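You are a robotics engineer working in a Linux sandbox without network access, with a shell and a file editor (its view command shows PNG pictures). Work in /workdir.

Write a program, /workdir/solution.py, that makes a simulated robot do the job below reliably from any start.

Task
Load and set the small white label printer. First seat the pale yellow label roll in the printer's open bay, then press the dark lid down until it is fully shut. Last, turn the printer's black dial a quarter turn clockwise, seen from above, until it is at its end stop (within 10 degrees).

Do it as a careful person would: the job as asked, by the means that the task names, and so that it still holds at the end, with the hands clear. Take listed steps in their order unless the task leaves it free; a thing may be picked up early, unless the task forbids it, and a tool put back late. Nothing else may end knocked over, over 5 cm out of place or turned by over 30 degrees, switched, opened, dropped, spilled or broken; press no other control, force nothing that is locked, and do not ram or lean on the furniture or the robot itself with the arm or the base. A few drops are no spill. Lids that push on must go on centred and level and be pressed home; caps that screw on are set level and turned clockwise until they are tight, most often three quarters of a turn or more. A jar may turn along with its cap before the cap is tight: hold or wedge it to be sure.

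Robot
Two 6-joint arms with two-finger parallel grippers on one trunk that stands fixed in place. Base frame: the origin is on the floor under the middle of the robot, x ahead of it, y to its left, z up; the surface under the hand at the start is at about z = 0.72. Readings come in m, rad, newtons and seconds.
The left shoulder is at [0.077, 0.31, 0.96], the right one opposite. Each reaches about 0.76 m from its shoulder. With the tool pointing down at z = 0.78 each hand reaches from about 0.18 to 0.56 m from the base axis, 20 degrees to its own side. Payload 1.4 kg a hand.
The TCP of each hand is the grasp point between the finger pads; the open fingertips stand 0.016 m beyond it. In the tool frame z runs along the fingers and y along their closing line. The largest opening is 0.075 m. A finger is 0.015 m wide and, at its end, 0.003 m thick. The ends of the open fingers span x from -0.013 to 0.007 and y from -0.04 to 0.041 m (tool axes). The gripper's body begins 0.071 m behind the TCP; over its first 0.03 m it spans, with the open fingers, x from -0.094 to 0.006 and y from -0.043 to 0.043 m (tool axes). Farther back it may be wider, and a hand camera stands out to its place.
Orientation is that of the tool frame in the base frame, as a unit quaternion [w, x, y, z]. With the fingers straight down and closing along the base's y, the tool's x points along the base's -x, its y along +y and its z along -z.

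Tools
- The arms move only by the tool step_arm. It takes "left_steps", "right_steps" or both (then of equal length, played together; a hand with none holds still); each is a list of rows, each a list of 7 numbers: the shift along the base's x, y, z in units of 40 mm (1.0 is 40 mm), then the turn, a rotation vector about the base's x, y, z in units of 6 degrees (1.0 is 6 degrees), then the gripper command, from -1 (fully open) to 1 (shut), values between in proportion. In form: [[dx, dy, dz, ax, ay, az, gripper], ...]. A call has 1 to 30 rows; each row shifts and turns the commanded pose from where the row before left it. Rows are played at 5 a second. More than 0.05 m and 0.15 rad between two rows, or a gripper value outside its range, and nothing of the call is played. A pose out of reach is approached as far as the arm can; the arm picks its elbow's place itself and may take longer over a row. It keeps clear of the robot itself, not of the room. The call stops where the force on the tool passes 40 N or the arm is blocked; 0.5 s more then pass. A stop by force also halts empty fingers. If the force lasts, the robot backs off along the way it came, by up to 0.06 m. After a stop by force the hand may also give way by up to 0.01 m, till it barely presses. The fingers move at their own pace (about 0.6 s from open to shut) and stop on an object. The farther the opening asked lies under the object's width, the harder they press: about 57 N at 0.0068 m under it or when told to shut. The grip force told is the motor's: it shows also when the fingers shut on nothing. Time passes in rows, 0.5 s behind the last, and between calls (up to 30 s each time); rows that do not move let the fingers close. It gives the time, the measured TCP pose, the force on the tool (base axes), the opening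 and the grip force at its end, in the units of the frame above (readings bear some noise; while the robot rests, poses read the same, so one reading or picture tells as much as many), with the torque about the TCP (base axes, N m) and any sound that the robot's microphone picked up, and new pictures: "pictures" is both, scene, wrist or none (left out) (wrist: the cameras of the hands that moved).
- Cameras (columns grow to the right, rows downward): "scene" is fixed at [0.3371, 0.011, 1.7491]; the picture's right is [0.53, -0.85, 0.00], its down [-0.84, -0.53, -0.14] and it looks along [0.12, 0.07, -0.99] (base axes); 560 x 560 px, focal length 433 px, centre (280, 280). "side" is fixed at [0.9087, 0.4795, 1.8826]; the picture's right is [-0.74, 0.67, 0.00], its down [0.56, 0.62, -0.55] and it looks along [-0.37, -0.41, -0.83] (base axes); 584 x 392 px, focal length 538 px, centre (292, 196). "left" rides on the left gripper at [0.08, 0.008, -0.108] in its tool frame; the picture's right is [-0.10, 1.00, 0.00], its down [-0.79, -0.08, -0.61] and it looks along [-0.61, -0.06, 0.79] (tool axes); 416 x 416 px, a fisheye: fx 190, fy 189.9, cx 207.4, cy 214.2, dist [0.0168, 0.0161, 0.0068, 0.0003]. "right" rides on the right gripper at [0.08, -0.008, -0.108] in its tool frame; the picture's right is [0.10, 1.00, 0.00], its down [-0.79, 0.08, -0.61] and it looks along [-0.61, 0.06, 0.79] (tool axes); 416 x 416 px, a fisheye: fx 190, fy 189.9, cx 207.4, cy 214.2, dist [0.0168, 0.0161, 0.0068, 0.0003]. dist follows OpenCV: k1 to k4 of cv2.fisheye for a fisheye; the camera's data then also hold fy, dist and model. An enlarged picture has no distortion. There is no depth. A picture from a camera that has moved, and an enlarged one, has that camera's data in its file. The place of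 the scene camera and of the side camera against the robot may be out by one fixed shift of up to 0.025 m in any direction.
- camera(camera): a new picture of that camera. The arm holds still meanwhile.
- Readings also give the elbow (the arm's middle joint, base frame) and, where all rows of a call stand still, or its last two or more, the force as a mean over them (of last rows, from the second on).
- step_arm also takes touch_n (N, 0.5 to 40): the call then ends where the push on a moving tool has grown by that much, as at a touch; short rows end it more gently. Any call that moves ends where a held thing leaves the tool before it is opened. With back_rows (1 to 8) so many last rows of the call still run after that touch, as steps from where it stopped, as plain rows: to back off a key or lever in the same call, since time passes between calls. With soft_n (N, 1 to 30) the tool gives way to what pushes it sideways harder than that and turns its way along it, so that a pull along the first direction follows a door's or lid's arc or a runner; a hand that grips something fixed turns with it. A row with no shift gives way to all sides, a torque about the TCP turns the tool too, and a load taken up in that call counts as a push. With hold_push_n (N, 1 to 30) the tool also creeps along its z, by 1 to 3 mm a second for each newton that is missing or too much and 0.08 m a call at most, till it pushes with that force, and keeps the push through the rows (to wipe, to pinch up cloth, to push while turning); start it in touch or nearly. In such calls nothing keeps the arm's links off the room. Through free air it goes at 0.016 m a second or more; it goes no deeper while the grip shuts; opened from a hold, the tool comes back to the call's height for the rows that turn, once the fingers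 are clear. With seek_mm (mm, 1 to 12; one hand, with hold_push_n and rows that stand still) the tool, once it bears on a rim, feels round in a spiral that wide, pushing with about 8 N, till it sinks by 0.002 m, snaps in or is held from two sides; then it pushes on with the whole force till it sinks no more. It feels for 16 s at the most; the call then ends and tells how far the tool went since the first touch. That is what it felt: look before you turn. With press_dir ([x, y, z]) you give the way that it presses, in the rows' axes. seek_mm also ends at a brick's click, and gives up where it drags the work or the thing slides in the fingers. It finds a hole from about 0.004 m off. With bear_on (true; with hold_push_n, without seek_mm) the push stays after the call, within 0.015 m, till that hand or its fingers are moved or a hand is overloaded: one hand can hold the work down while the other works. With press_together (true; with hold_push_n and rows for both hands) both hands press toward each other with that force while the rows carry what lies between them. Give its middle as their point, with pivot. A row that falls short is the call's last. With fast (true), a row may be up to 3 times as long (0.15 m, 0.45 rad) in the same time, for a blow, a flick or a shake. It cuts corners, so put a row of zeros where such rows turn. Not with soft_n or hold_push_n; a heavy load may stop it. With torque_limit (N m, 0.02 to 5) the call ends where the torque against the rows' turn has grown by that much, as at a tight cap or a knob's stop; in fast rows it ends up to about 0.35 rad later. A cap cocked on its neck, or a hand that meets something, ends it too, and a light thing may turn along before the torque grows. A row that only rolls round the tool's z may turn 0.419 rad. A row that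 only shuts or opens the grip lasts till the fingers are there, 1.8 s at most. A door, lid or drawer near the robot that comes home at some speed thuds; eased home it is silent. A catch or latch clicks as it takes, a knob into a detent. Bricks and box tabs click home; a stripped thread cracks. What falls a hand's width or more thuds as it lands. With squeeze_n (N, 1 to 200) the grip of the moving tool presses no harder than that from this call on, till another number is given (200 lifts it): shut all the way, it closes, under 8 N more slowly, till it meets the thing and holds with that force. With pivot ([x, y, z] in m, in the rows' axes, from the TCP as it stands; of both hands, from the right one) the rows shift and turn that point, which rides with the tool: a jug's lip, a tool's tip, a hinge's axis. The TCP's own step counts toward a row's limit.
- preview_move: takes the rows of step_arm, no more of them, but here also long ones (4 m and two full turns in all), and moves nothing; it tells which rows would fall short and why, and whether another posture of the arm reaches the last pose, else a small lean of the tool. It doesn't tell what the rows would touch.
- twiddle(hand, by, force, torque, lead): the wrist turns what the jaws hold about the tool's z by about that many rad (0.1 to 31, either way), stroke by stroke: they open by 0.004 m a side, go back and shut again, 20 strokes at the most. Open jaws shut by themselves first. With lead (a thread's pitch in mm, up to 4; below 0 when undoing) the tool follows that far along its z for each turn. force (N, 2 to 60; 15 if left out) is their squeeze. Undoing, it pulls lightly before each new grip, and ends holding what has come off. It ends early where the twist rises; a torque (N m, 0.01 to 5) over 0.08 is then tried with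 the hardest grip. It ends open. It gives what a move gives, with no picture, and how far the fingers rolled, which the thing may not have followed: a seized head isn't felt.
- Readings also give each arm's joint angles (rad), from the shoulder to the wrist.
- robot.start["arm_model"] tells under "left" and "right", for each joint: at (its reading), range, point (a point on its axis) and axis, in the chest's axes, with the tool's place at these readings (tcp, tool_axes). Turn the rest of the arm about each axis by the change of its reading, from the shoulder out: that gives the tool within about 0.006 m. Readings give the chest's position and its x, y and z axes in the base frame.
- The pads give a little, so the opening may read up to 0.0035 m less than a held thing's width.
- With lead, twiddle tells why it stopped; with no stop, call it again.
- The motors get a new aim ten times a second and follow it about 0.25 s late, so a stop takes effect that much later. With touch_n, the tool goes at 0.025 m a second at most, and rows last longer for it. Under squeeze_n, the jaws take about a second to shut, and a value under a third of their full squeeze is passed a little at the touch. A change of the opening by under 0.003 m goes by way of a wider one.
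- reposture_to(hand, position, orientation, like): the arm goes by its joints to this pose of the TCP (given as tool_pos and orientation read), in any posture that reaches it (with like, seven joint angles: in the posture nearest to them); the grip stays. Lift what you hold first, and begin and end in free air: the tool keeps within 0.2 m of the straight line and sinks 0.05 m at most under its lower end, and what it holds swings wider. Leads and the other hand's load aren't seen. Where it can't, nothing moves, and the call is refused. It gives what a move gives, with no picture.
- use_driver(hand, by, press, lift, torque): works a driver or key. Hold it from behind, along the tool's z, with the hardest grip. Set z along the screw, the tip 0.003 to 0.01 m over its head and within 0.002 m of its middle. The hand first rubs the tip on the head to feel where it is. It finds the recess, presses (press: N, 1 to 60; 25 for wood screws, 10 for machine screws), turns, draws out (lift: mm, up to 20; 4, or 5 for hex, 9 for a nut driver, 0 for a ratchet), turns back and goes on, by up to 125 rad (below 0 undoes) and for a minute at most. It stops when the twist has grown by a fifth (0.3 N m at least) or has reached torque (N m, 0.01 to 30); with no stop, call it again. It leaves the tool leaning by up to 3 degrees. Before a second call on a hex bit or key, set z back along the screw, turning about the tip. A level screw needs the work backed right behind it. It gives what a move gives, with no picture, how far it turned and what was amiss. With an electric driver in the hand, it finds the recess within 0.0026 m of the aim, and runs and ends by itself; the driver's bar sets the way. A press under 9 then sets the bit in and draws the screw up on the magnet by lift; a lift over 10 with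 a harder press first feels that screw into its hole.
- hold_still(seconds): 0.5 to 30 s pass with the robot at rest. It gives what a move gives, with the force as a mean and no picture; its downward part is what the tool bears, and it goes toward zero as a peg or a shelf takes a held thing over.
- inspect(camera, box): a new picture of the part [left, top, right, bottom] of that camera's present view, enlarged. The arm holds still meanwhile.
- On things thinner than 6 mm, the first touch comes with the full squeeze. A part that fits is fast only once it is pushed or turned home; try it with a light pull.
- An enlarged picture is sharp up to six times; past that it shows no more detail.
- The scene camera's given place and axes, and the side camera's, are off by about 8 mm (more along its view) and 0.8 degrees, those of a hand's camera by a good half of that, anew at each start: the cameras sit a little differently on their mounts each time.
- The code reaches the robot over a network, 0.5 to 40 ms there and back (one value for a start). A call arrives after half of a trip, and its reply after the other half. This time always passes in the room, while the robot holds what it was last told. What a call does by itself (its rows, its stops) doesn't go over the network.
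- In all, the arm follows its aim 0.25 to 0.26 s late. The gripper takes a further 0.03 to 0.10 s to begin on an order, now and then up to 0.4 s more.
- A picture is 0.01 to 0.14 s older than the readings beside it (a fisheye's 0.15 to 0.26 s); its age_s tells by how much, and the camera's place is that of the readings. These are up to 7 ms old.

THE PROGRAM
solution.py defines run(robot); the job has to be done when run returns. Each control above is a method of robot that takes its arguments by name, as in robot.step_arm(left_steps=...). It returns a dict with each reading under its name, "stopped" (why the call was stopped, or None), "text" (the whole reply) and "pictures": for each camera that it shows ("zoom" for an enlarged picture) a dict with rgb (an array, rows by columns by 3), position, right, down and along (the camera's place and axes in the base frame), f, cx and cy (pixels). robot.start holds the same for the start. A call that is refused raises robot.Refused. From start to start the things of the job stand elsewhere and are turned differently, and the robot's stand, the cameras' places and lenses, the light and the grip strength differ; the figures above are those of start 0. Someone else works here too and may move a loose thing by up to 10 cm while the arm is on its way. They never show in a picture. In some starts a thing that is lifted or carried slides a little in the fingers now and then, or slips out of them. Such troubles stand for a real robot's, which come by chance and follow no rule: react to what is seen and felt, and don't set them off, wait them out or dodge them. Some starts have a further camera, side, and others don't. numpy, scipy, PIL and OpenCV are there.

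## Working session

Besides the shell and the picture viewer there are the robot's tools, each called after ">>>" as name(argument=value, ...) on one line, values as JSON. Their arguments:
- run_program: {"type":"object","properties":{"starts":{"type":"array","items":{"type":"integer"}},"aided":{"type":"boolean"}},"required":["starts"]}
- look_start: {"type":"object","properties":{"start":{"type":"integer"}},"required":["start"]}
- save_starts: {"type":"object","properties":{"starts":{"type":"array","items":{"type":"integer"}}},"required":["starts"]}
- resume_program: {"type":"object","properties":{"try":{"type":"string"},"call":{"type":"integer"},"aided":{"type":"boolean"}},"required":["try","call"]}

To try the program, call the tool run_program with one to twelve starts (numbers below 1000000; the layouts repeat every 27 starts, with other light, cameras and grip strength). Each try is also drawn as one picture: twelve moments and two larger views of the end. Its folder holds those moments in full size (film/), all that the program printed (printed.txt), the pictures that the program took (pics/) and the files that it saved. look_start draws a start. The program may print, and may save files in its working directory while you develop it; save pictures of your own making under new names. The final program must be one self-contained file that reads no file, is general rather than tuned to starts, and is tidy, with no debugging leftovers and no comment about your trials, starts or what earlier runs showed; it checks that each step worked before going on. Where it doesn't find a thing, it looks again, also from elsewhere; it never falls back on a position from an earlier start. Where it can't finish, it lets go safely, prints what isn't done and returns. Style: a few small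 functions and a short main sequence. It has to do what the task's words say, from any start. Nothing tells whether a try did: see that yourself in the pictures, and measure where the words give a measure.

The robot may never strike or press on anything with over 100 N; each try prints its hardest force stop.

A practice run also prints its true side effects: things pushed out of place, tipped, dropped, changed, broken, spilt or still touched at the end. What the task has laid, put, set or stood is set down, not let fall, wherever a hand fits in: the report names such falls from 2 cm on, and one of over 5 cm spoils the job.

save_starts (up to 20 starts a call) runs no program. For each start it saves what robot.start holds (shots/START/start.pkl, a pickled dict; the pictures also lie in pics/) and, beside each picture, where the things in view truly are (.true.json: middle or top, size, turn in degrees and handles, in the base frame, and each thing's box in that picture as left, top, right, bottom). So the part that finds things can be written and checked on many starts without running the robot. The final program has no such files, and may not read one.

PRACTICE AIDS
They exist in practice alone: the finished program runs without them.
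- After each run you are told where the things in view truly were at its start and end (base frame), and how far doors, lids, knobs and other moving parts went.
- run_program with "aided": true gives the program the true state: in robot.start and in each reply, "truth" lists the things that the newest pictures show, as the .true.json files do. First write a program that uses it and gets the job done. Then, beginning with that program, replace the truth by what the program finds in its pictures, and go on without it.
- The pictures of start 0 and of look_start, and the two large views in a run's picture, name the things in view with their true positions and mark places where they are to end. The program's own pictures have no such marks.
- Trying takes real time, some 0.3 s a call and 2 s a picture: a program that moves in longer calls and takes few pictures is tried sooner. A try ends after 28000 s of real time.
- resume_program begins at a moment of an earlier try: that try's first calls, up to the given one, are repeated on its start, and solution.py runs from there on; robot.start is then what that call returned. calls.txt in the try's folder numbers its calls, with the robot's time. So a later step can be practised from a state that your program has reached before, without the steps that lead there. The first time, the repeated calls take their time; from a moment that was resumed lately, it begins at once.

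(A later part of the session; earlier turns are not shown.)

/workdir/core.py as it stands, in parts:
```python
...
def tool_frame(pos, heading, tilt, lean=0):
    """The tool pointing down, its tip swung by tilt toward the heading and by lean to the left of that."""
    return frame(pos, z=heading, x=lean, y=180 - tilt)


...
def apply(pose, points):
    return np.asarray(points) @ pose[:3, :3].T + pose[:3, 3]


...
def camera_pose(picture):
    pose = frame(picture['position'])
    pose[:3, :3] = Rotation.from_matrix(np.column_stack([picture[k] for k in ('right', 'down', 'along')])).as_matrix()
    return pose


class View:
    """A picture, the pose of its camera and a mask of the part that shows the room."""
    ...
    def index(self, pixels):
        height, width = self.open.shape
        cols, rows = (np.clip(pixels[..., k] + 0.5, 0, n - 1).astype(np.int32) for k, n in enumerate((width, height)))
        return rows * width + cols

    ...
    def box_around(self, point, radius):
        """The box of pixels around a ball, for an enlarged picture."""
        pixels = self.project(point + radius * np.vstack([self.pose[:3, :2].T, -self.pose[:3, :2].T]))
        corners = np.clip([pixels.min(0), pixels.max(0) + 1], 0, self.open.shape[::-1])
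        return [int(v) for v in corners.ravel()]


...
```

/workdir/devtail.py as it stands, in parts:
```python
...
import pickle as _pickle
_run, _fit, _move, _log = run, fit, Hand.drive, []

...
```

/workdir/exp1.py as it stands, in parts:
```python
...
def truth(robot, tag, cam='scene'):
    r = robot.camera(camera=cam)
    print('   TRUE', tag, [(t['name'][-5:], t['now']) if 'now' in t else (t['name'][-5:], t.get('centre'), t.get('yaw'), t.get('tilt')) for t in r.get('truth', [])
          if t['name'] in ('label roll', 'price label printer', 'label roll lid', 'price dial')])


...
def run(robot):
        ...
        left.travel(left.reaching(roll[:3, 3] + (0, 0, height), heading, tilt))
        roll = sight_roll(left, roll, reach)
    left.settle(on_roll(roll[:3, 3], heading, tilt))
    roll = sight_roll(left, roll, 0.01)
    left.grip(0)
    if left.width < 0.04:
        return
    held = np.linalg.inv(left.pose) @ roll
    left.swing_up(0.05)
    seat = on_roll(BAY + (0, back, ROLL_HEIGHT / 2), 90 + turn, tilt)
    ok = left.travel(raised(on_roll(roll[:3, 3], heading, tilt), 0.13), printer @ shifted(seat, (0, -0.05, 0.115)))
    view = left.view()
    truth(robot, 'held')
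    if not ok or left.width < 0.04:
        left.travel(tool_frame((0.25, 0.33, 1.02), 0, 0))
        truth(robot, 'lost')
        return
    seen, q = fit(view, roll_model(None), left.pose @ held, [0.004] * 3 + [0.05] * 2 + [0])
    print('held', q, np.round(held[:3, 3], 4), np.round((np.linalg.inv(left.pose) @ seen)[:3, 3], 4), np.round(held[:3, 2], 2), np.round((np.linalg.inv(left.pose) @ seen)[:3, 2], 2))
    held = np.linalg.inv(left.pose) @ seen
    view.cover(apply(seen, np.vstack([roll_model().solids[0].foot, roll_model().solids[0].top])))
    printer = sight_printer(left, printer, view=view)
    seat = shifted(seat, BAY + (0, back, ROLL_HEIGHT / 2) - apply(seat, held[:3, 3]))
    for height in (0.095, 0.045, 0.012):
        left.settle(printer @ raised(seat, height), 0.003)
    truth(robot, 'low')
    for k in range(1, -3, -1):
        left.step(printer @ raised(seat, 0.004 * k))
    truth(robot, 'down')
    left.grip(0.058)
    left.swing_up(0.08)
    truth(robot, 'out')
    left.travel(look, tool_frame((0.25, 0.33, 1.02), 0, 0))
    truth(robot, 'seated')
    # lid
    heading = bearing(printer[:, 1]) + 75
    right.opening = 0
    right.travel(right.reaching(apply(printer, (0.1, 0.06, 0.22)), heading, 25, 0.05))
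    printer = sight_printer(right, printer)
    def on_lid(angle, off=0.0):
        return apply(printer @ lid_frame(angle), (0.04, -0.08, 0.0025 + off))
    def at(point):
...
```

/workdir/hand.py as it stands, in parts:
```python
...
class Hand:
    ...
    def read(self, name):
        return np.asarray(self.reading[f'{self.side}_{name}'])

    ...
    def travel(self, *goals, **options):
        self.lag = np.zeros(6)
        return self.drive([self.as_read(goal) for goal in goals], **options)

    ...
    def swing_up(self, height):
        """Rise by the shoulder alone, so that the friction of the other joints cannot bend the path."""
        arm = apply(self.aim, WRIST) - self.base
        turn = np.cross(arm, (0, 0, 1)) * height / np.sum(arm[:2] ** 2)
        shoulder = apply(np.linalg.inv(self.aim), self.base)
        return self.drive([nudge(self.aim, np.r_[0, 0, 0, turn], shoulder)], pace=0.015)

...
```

View /workdir/v/fits.png

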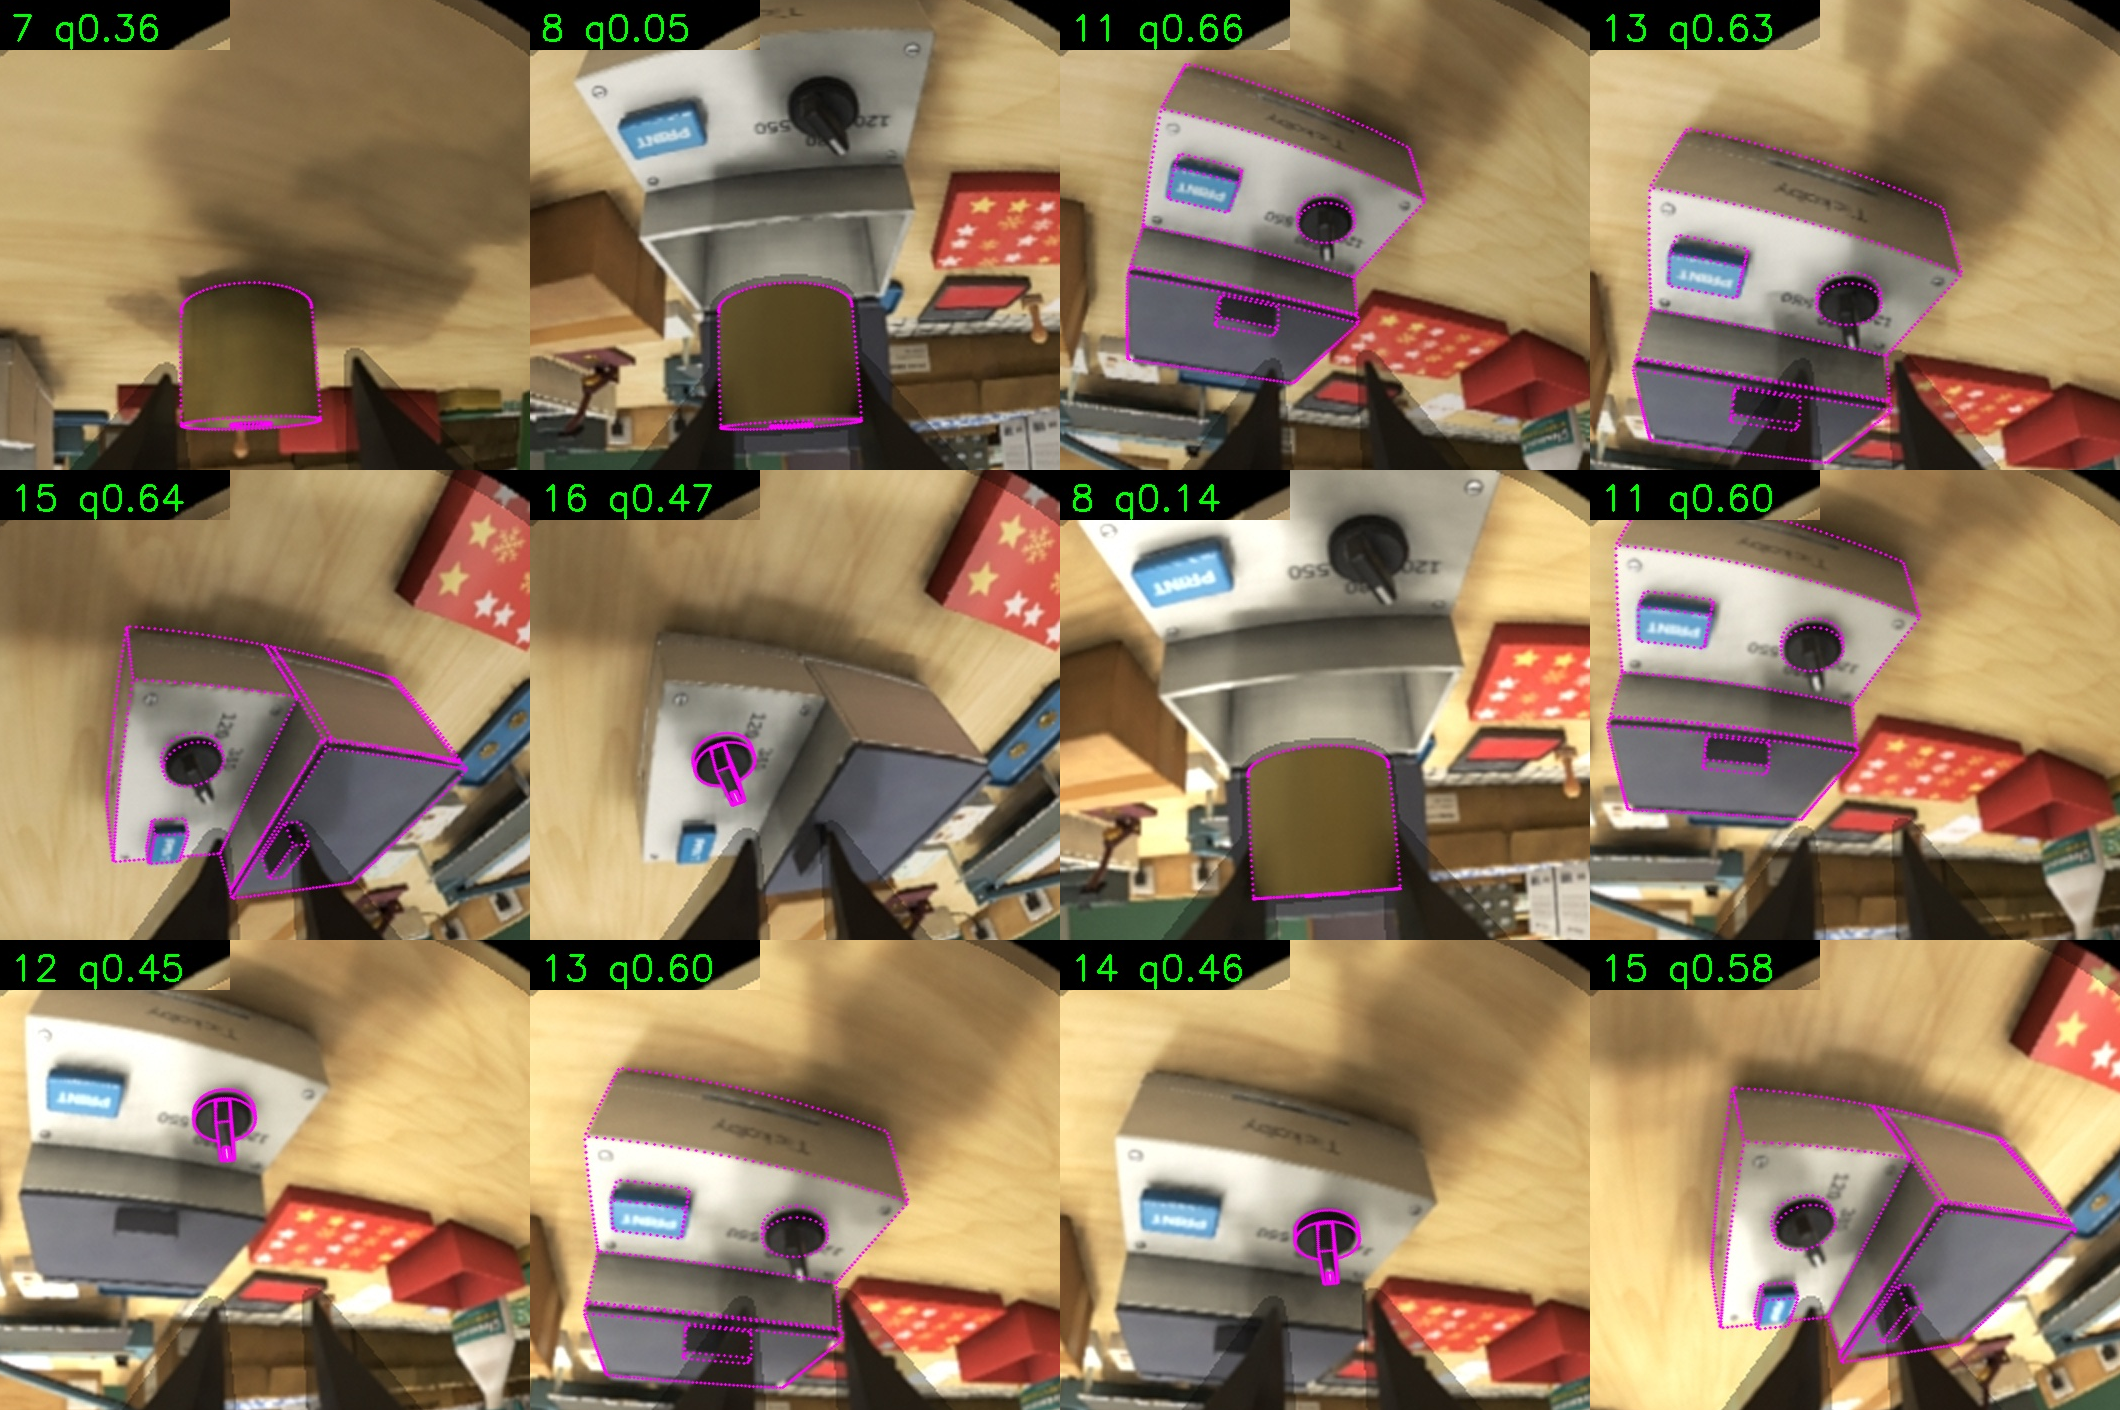

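```bash
cd /workdir && python - <<'E'
s=open('exp1.py').read()
s=s[:s.index("    truth(robot, 'seated')")]
s=s.replace("    truth(robot, 'low')\n","    left.view()\n").replace("    truth(robot, 'down')\n","").replace("    truth(robot, 'out')\n","")
s=s.replace("    left.swing_up(0.05)\n","    if not left.swing_up(0.05):\n        left.travel(tool_frame((0.25, 0.33, 1.02), 0, 0))\n        return truth(robot, 'lost')\n")
s=s.replace("truth(robot, 'held')","truth(robot, 'held', 'left')")
s+="""    picture = robot.camera(camera='scene')['pictures']['scene']
    view = View(picture, camera_pose(picture))
    z = robot.inspect(camera='scene', box=view.box_around(apply(moved, (0, 0.01, 0.04)), 0.14))['pictures']['zoom']
    _pickle.dump(dict(zoom=z, printer=moved, truth=robot.camera(camera='scene').get('truth')), open('zoom.pkl', 'wb'))
"""
open('exp3.py','w').write(s)
s=open('devtail.py').read()
s=s.replace("_run, _fit,","_print, _out = print, open('log.txt', 'w')\n\n\ndef print(*a):\n    _print(*a, file=_out, flush=True)\n    if str(a[0]).startswith('Not done'):\n        _print(*a)\n\n\n_run, _fit,",1)
open('devtail.py','w').write(s)
E
cat core.py hand.py exp3.py devtail.py > solution.py && python -c "import solution"; rm -f log.txt; python - <<'E'
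import pickle,numpy as np
for s in range(0,40,2):
    d=pickle.load(open(f'/workdir/shots/{s}/start.pkl','rb'));p=d['pictures']['scene']
    print(s,p['position'],np.round(p['along'],2),p['f'],p['rgb'].shape[:2],d['pictures']['side']['position'] if 'side' in d['pictures'] else None)
E
```

```text
0 [0.3371 0.011  1.7491] [ 0.12  0.07 -0.99] 432.7 (560, 560) [0.9087 0.4795 1.8826]
2 [0.6612 0.3218 1.9693] [-0.12 -0.27 -0.96] 769.3 (560, 560) [0.9302 0.4729 1.3435]
4 [0.3705 0.1604 1.7438] [ 0.13 -0.26 -0.96] 665.6 (560, 560) [0.9724 0.4142 1.3658]
6 [ 0.1423 -0.0734  1.7114] [ 0.3   0.17 -0.94] 494.1 (560, 560) [0.6351 0.6158 1.4534]
8 [0.137  0.268  1.6854] [ 0.48 -0.3  -0.83] 729.7 (560, 560) [0.9323 0.9583 1.5747]
10 [0.579  0.3392 1.6624] [-0.16 -0.4  -0.9 ] 744.7 (560, 560) [1.0259 1.0385 1.9758]
12 [0.4518 0.5324 2.0171] [ 0.01 -0.41 -0.91] 769.3 (560, 560) [ 0.2555 -0.3425  1.596 ]
14 [0.1029 0.1202 1.6895] [ 0.38  0.03 -0.92] 530.0 (560, 560) [0.9816 0.2964 1.358 ]
16 [ 0.456  -0.0073  1.7334] [-0.01  0.11 -0.99] 498.9 (560, 560) [0.5819 0.6481 1.444 ]
18 [0.1046 0.0089 1.6838] [ 0.4   0.15 -0.9 ] 497.1 (560, 560) [ 1.3286 -0.0458  1.606 ]
20 [0.6179 0.0606 1.6908] [-0.26  0.07 -0.96] 609.8 (560, 560) [0.6053 1.0465 1.5925]
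22 [0.3196 0.2879 1.7234] [ 0.2  -0.29 -0.94] 724.6 (560, 560) [ 0.3832 -0.3326  1.5669]
24 [0.6125 0.0708 1.7021] [-0.23  0.02 -0.97] 535.3 (560, 560) [0.6539 0.6715 1.3769]
26 [0.2746 0.05   1.718 ] [ 0.16  0.07 -0.99] 469.5 (560, 560) [1.0569 0.599  1.7015]
28 [0.6651 0.0631 1.6137] [-0.24 -0.18 -0.95] 769.3 (560, 560) [ 1.2958 -0.1653  1.5689]
30 [0.4261 0.0439 1.7425] [ 0.02  0.05 -1.  ] 545.5 (560, 560) [0.5469 0.6439 1.5244]
32 [0.1619 0.0842 1.7119] [ 0.36  0.08 -0.93] 506.1 (560, 560) [0.6485 0.5371 1.5723]
34 [0.276  0.2553 1.7141] [ 0.21 -0.32 -0.92] 769.3 (560, 560) [0.9242 0.4015 1.3807]
36 [0.4832 0.0101 1.7599] [ 0.02  0.11 -0.99] 637.5 (560, 560) [1.0044 0.2575 1.4363]
38 [0.5087 0.2857 1.7169] [-0.04 -0.29 -0.96] 730.7 (560, 560) [ 1.3112 -0.0705  1.6197]
```

>>> run_program(starts=[1,2,5,6,7,9,13,15], aided=true)

```text
start 1: the program ran to its end; ended at 55 s after 35 calls; force stops 0; side effects: none; picture: runs/010_start1/film.png
truly, at the start (base frame, m): label roll middle [0.577, 0.112, 0.742], turned -136.0 degrees; label roll bay top [0.571, -0.076, 0.732], turned -135.0 degrees; label roll lid middle [0.616, -0.121, 0.855], turned to 105.0 degrees (shut 0.0, open 105.0); price dial middle [0.525, 0.005, 0.777], turned to -30.0 degrees (shut -60.0, open 60.0); parcel middle [0.453, -0.269, 0.755], turned -138.0 degrees; print key middle [0.479, -0.037, 0.777], slid to -0.0 (shut 0.0, open 0.002); marker pen middle [0.323, -0.358, 0.729], turned -60.0 degrees; price label printer middle [0.546, -0.05, 0.759], turned -135.0 degrees; pen pot middle [0.405, -0.444, 0.769], turned -135.0 degrees; price label printer cord middle [0.61, -0.145, 0.751]; price label printer plug middle [0.629, -0.191, 0.741], turned -135.0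 degrees; empty tape core middle [0.545, -0.403, 0.73], turned -135.0 degrees
truly, at the end (base frame, m): label roll middle [0.578, -0.08, 0.754], turned -160.0 degrees; label roll bay top [0.571, -0.076, 0.732], turned -135.0 degrees; label roll lid middle [0.616, -0.121, 0.855], turned to 105.0 degrees (shut 0.0, open 105.0); price dial middle [0.525, 0.005, 0.777], turned to -30.0 degrees (shut -60.0, open 60.0); parcel middle [0.453, -0.269, 0.755], turned -138.0 degrees; print key middle [0.479, -0.037, 0.777], slid to -0.0 (shut 0.0, open 0.002); marker pen middle [0.323, -0.358, 0.729], turned -60.0 degrees; price label printer middle [0.546, -0.05, 0.759], turned -135.0 degrees; pen pot middle [0.405, -0.444, 0.769], turned -135.0 degrees; price label printer cord middle [0.61, -0.145, 0.751]; price label printer plug middle [0.629, -0.191, 0.741], turned -135.0 degrees; empty tape core middle [0.545, -0.403, 0.73], turned -135.0 degrees
truly, parts that move: label roll lid turns from 0 (shut) to 105 (open) degrees: 105 at the start, 105 to 105 on the way, 105 at the end; price dial turns from -60 (shut) to 60 (open) degrees: -30 at the start, -30 to -30 on the way, -30 at the end; print key slides from 0 (shut) to 2 (open) mm: -0 at the start, -0 to -0 on the way, -0 at the end

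start 2: the program ran to its end; ended at 30 s after 16 calls; force stops 0; side effects: label roll is still touched; picture: runs/010_start2/film.png
truly, at the start (base frame, m): label roll middle [0.705, 0.166, 0.742], turned -119.0 degrees; label roll bay top [0.607, -0.041, 0.732], turned -135.0 degrees; label roll lid middle [0.651, -0.085, 0.855], turned to 105.0 degrees (shut 0.0, open 105.0); price dial middle [0.561, 0.04, 0.777], turned to -30.0 degrees (shut -60.0, open 60.0); parcel middle [0.488, -0.233, 0.755], turned -138.0 degrees; print key middle [0.514, -0.002, 0.777], slid to -0.0 (shut 0.0, open 0.002); marker pen middle [0.359, -0.323, 0.729], turned -60.0 degrees; price label printer middle [0.581, -0.015, 0.759], turned -135.0 degrees; pen pot middle [0.44, -0.409, 0.769], turned -135.0 degrees; price label printer cord middle [0.645, -0.109, 0.751]; price label printer plug middle [0.664, -0.155, 0.741], turned -135.0 degrees
truly, at the end (base frame, m): label roll middle [0.245, 0.328, 1.012], turned -103.0 degrees; label roll bay top [0.607, -0.041, 0.732], turned -135.0 degrees; label roll lid middle [0.651, -0.085, 0.855], turned to 105.0 degrees (shut 0.0, open 105.0); price dial middle [0.561, 0.04, 0.777], turned to -30.0 degrees (shut -60.0, open 60.0); parcel middle [0.488, -0.233, 0.755], turned -138.0 degrees; print key middle [0.514, -0.002, 0.777], slid to -0.0 (shut 0.0, open 0.002); marker pen middle [0.359, -0.323, 0.729], turned -60.0 degrees; price label printer middle [0.581, -0.015, 0.759], turned -135.0 degrees; pen pot middle [0.44, -0.409, 0.769], turned -135.0 degrees; price label printer cord middle [0.645, -0.109, 0.751]; price label printer plug middle [0.664, -0.155, 0.741], turned -135.0 degrees
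truly, parts that move: label roll lid turns from 0 (shut) to 105 (open) degrees: 105 at the start, 105 to 105 on the way, 105 at the end; price dial turns from -60 (shut) to 60 (open) degrees: -30 at the start, -30 to -30 on the way, -30 at the end; print key slides from 0 (shut) to 2 (open) mm: -0 at the start, -0 to -0 on the way, -0 at the end; spray bottle trigger turns from 0 (shut) to 20 (open) degrees: -0 at the start, -0 to -0 on the way, -0 at the end

start 5: the program ran to its end; ended at 48 s after 28 calls; force stops 0; side effects: none; picture: runs/010_start5/film.png
truly, at the start (base frame, m): label roll middle [0.596, 0.19, 0.742], turned 177.0 degrees; label roll bay top [0.571, -0.076, 0.732], turned -135.0 degrees; label roll lid middle [0.616, -0.121, 0.855], turned to 105.0 degrees (shut 0.0, open 105.0); price dial middle [0.525, 0.005, 0.777], turned to -30.0 degrees (shut -60.0, open 60.0); print key middle [0.479, -0.037, 0.777], slid to -0.0 (shut 0.0, open 0.002); parcel middle [0.453, -0.269, 0.755], turned -138.0 degrees; marker pen middle [0.323, -0.358, 0.729], turned -60.0 degrees; price label printer middle [0.546, -0.05, 0.759], turned -135.0 degrees; pen pot middle [0.405, -0.444, 0.769], turned -135.0 degrees; price label printer cord middle [0.61, -0.145, 0.751]; price label printer plug middle [0.629, -0.191, 0.741], turned -135.0 degrees; empty tape core middle [0.545, -0.403, 0.73], turned -135.0 degrees
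truly, at the end (base frame, m): label roll middle [0.573, -0.076, 0.754], turned 144.0 degrees; label roll bay top [0.571, -0.076, 0.732], turned -135.0 degrees; label roll lid middle [0.616, -0.121, 0.855], turned to 105.0 degrees (shut 0.0, open 105.0); price dial middle [0.525, 0.005, 0.777], turned to -30.0 degrees (shut -60.0, open 60.0); print key middle [0.479, -0.037, 0.777], slid to -0.0 (shut 0.0, open 0.002); parcel middle [0.453, -0.269, 0.755], turned -138.0 degrees; marker pen middle [0.323, -0.358, 0.729], turned -60.0 degrees; price label printer middle [0.546, -0.05, 0.759], turned -135.0 degrees; pen pot middle [0.405, -0.444, 0.769], turned -135.0 degrees; price label printer cord middle [0.61, -0.145, 0.751]; price label printer plug middle [0.629, -0.191, 0.741], turned -135.0 degrees; empty tape core middle [0.545, -0.403, 0.73], turned -135.0 degrees
truly, parts that move: label roll lid turns from 0 (shut) to 105 (open) degrees: 105 at the start, 105 to 105 on the way, 105 at the end; price dial turns from -60 (shut) to 60 (open) degrees: -30 at the start, -30 to -30 on the way, -30 at the end; print key slides from 0 (shut) to 2 (open) mm: -0 at the start, -0 to -0 on the way, -0 at the end; spray bottle trigger turns from 0 (shut) to 20 (open) degrees: -0 at the start, -0 to -0 on the way, -0 at the end

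start 6: the program ran to its end; ended at 58 s after 35 calls; force stops 0; side effects: none; picture: runs/010_start6/film.png
truly, at the start (base frame, m): label roll middle [0.531, 0.1, 0.742], turned 142.0 degrees; label roll bay top [0.536, -0.112, 0.732], turned -135.0 degrees; label roll lid middle [0.58, -0.156, 0.855], turned to 105.0 degrees (shut 0.0, open 105.0); price dial middle [0.49, -0.03, 0.777], turned to -30.0 degrees (shut -60.0, open 60.0); parcel middle [0.417, -0.304, 0.755], turned -138.0 degrees; print key middle [0.443, -0.073, 0.777], slid to -0.0 (shut 0.0, open 0.002); marker pen middle [0.288, -0.394, 0.729], turned -60.0 degrees; price label printer middle [0.51, -0.086, 0.759], turned -135.0 degrees; pen pot middle [0.369, -0.479, 0.769], turned -135.0 degrees; price label printer plug middle [0.594, -0.226, 0.741], turned -135.0 degrees; empty tape core middle [0.509, -0.438, 0.73], turned -135.0 degrees; memo block middle [0.571, -0.387, 0.731], turned -138.0 degrees; memo block middle [0.635, -0.324, 0.731], turned -131.0 degrees
truly, at the end (base frame, m): label roll middle [0.539, -0.115, 0.754], turned 122.0 degrees; label roll bay top [0.536, -0.112, 0.732], turned -135.0 degrees; label roll lid middle [0.58, -0.156, 0.855], turned to 105.0 degrees (shut 0.0, open 105.0); price dial middle [0.49, -0.03, 0.777], turned to -30.0 degrees (shut -60.0, open 60.0); parcel middle [0.417, -0.304, 0.755], turned -138.0 degrees; print key middle [0.443, -0.073, 0.777], slid to -0.0 (shut 0.0, open 0.002); marker pen middle [0.288, -0.394, 0.729], turned -60.0 degrees; price label printer middle [0.51, -0.086, 0.759], turned -135.0 degrees; pen pot middle [0.369, -0.479, 0.769], turned -135.0 degrees; price label printer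 plug middle [0.594, -0.226, 0.741], turned -135.0 degrees; empty tape core middle [0.509, -0.438, 0.73], turned -135.0 degrees; memo block middle [0.571, -0.387, 0.731], turned -138.0 degrees; memo block middle [0.635, -0.324, 0.731], turned -131.0 degrees
truly, parts that move: label roll lid turns from 0 (shut) to 105 (open) degrees: 105 at the start, 105 to 105 on the way, 105 at the end; price dial turns from -60 (shut) to 60 (open) degrees: -30 at the start, -30 to -30 on the way, -30 at the end; print key slides from 0 (shut) to 2 (open) mm: -0 at the start, -0 to -0 on the way, -0 at the end

start 7: the program ran to its end; ended at 49 s after 29 calls; force stops 0; side effects: none; picture: runs/010_start7/film.png
truly, at the start (base frame, m): label roll middle [0.516, 0.17, 0.742], turned -125.0 degrees; label roll bay top [0.536, -0.041, 0.732], turned -135.0 degrees; label roll lid middle [0.58, -0.085, 0.855], turned to 105.0 degrees (shut 0.0, open 105.0); price dial middle [0.49, 0.04, 0.777], turned to -30.0 degrees (shut -60.0, open 60.0); parcel middle [0.417, -0.233, 0.755], turned -138.0 degrees; print key middle [0.443, -0.002, 0.777], slid to -0.0 (shut 0.0, open 0.002); marker pen middle [0.288, -0.323, 0.729], turned -60.0 degrees; price label printer middle [0.51, -0.015, 0.759], turned -135.0 degrees; pen pot middle [0.369, -0.409, 0.769], turned -135.0 degrees; price label printer plug middle [0.594, -0.155, 0.741], turned -135.0 degrees; empty tape core middle [0.509, -0.368, 0.73], turned -135.0 degrees; memo block middle [0.571, -0.317, 0.731], turned -138.0 degrees; memo block middle [0.635, -0.253, 0.731], turned -131.0 degrees
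truly, at the end (base frame, m): label roll middle [0.54, -0.042, 0.754], turned -154.0 degrees; label roll bay top [0.536, -0.041, 0.732], turned -135.0 degrees; label roll lid middle [0.58, -0.085, 0.855], turned to 105.0 degrees (shut 0.0, open 105.0); price dial middle [0.49, 0.04, 0.777], turned to -30.0 degrees (shut -60.0, open 60.0); parcel middle [0.417, -0.233, 0.755], turned -138.0 degrees; print key middle [0.443, -0.002, 0.777], slid to -0.0 (shut 0.0, open 0.002); marker pen middle [0.288, -0.323, 0.729], turned -60.0 degrees; price label printer middle [0.51, -0.015, 0.759], turned -135.0 degrees; pen pot middle [0.369, -0.409, 0.769], turned -135.0 degrees; price label printer plug middle [0.594, -0.155, 0.741], turned -135.0 degrees; empty tape core middle [0.509, -0.368, 0.73], turned -135.0 degrees; memo block middle [0.571, -0.317, 0.731], turned -138.0 degrees; memo block middle [0.635, -0.253, 0.731], turned -131.0 degrees
truly, parts that move: label roll lid turns from 0 (shut) to 105 (open) degrees: 105 at the start, 105 to 105 on the way, 105 at the end; price dial turns from -60 (shut) to 60 (open) degrees: -30 at the start, -30 to -30 on the way, -30 at the end; print key slides from 0 (shut) to 2 (open) mm: -0 at the start, -0 to -0 on the way, -0 at the end

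start 9: the program ran to its end; ended at 52 s after 32 calls; force stops 0; side effects: none; picture: runs/010_start9/film.png
truly, at the start (base frame, m): label roll middle [0.527, 0.053, 0.742], turned -159.0 degrees; label roll bay top [0.607, -0.112, 0.732], turned -135.0 degrees; label roll lid middle [0.651, -0.156, 0.855], turned to 105.0 degrees (shut 0.0, open 105.0); price dial middle [0.561, -0.03, 0.777], turned to -30.0 degrees (shut -60.0, open 60.0); print key middle [0.514, -0.073, 0.777], slid to -0.0 (shut 0.0, open 0.002); parcel middle [0.488, -0.304, 0.755], turned -138.0 degrees; marker pen middle [0.359, -0.394, 0.729], turned -60.0 degrees; price label printer middle [0.581, -0.086, 0.759], turned -135.0 degrees; pen pot middle [0.44, -0.479, 0.769], turned -135.0 degrees
truly, at the end (base frame, m): label roll middle [0.616, -0.122, 0.754], turned -176.0 degrees; label roll bay top [0.607, -0.112, 0.732], turned -135.0 degrees; label roll lid middle [0.651, -0.156, 0.855], turned to 105.0 degrees (shut 0.0, open 105.0); price dial middle [0.561, -0.03, 0.777], turned to -30.0 degrees (shut -60.0, open 60.0); print key middle [0.514, -0.073, 0.777], slid to -0.0 (shut 0.0, open 0.002); parcel middle [0.488, -0.304, 0.755], turned -138.0 degrees; marker pen middle [0.359, -0.394, 0.729], turned -60.0 degrees; price label printer middle [0.581, -0.086, 0.759], turned -135.0 degrees; pen pot middle [0.44, -0.479, 0.769], turned -135.0 degrees
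truly, parts that move: label roll lid turns from 0 (shut) to 105 (open) degrees: 105 at the start, 105 to 105 on the way, 105 at the end; price dial turns from -60 (shut) to 60 (open) degrees: -30 at the start, -30 to -30 on the way, -30 at the end; print key slides from 0 (shut) to 2 (open) mm: -0 at the start, -0 to -0 on the way, -0 at the end

start 13: the program ran to its end; ended at 52 s after 32 calls; force stops 0; side effects: none; picture: runs/010_start13/film.png
truly, at the start (base frame, m): label roll middle [0.575, 0.072, 0.742], turned -141.0 degrees; label roll bay top [0.571, -0.076, 0.732], turned -135.0 degrees; label roll lid middle [0.616, -0.121, 0.855], turned to 105.0 degrees (shut 0.0, open 105.0); price dial middle [0.525, 0.005, 0.777], turned to -30.0 degrees (shut -60.0, open 60.0); parcel middle [0.453, -0.269, 0.755], turned -138.0 degrees; print key middle [0.479, -0.037, 0.777], slid to -0.0 (shut 0.0, open 0.002); marker pen middle [0.323, -0.358, 0.729], turned -60.0 degrees; price label printer middle [0.546, -0.05, 0.759], turned -135.0 degrees; pen pot middle [0.405, -0.444, 0.769], turned -135.0 degrees; price label printer plug middle [0.629, -0.191, 0.741], turned -135.0 degrees; empty tape core middle [0.545, -0.403, 0.73], turned -135.0 degrees
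truly, at the end (base frame, m): label roll middle [0.579, -0.079, 0.754], turned -162.0 degrees; label roll bay top [0.571, -0.076, 0.732], turned -135.0 degrees; label roll lid middle [0.616, -0.121, 0.855], turned to 105.0 degrees (shut 0.0, open 105.0); price dial middle [0.525, 0.005, 0.777], turned to -30.0 degrees (shut -60.0, open 60.0); parcel middle [0.453, -0.269, 0.755], turned -138.0 degrees; print key middle [0.479, -0.037, 0.777], slid to -0.0 (shut 0.0, open 0.002); marker pen middle [0.323, -0.358, 0.729], turned -60.0 degrees; price label printer middle [0.546, -0.05, 0.759], turned -135.0 degrees; pen pot middle [0.405, -0.444, 0.769], turned -135.0 degrees; price label printer plug middle [0.629, -0.191, 0.741], turned -135.0 degrees; empty tape core middle [0.545, -0.403, 0.73], turned -135.0 degrees
truly, parts that move: label roll lid turns from 0 (shut) to 105 (open) degrees: 105 at the start, 105 to 105 on the way, 105 at the end; price dial turns from -60 (shut) to 60 (open) degrees: -30 at the start, -30 to -30 on the way, -30 at the end; print key slides from 0 (shut) to 2 (open) mm: -0 at the start, -0 to -0 on the way, -0 at the end

start 15: the program ran to its end; ended at 54 s after 33 calls; force stops 0; side effects: none; picture: runs/010_start15/film.png
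truly, at the start (base frame, m): label roll middle [0.584, 0.157, 0.742], turned -114.0 degrees; label roll bay top [0.571, -0.006, 0.732], turned -135.0 degrees; label roll lid middle [0.616, -0.05, 0.855], turned to 105.0 degrees (shut 0.0, open 105.0); price dial middle [0.525, 0.076, 0.777], turned to -30.0 degrees (shut -60.0, open 60.0); parcel middle [0.453, -0.198, 0.755], turned -138.0 degrees; marker pen middle [0.323, -0.288, 0.729], turned -60.0 degrees; print key middle [0.479, 0.033, 0.777], slid to -0.0 (shut 0.0, open 0.002); pen pot middle [0.405, -0.373, 0.769], turned -135.0 degrees; price label printer middle [0.546, 0.02, 0.759], turned -135.0 degrees; price label printer cord middle [0.61, -0.074, 0.751]; empty tape core middle [0.545, -0.332, 0.73], turned -135.0 degrees; price label printer plug middle [0.629, -0.12, 0.741], turned -135.0 degrees; memo block middle [0.607, -0.281, 0.731], turned -138.0 degrees
truly, at the end (base frame, m): label roll middle [0.566, -0.02, 0.754], turned -144.0 degrees; label roll bay top [0.571, -0.006, 0.732], turned -135.0 degrees; label roll lid middle [0.616, -0.05, 0.855], turned to 105.0 degrees (shut 0.0, open 105.0); price dial middle [0.525, 0.076, 0.777], turned to -30.0 degrees (shut -60.0, open 60.0); parcel middle [0.453, -0.198, 0.755], turned -138.0 degrees; marker pen middle [0.323, -0.288, 0.729], turned -60.0 degrees; print key middle [0.479, 0.033, 0.777], slid to -0.0 (shut 0.0, open 0.002); pen pot middle [0.405, -0.373, 0.769], turned -135.0 degrees; price label printer middle [0.546, 0.02, 0.759], turned -135.0 degrees; price label printer cord middle [0.61, -0.074, 0.751]; empty tape core middle [0.545, -0.332, 0.73], turned -135.0 degrees; price label printer plug middle [0.629, -0.12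, 0.741], turned -135.0 degrees; memo block middle [0.607, -0.281, 0.731], turned -138.0 degrees
truly, parts that move: label roll lid turns from 0 (shut) to 105 (open) degrees: 105 at the start, 105 to 105 on the way, 105 at the end; price dial turns from -60 (shut) to 60 (open) degrees: -30 at the start, -30 to -30 on the way, -30 at the end; print key slides from 0 (shut) to 2 (open) mm: -0 at the start, -0 to -0 on the way, -0 at the end
```

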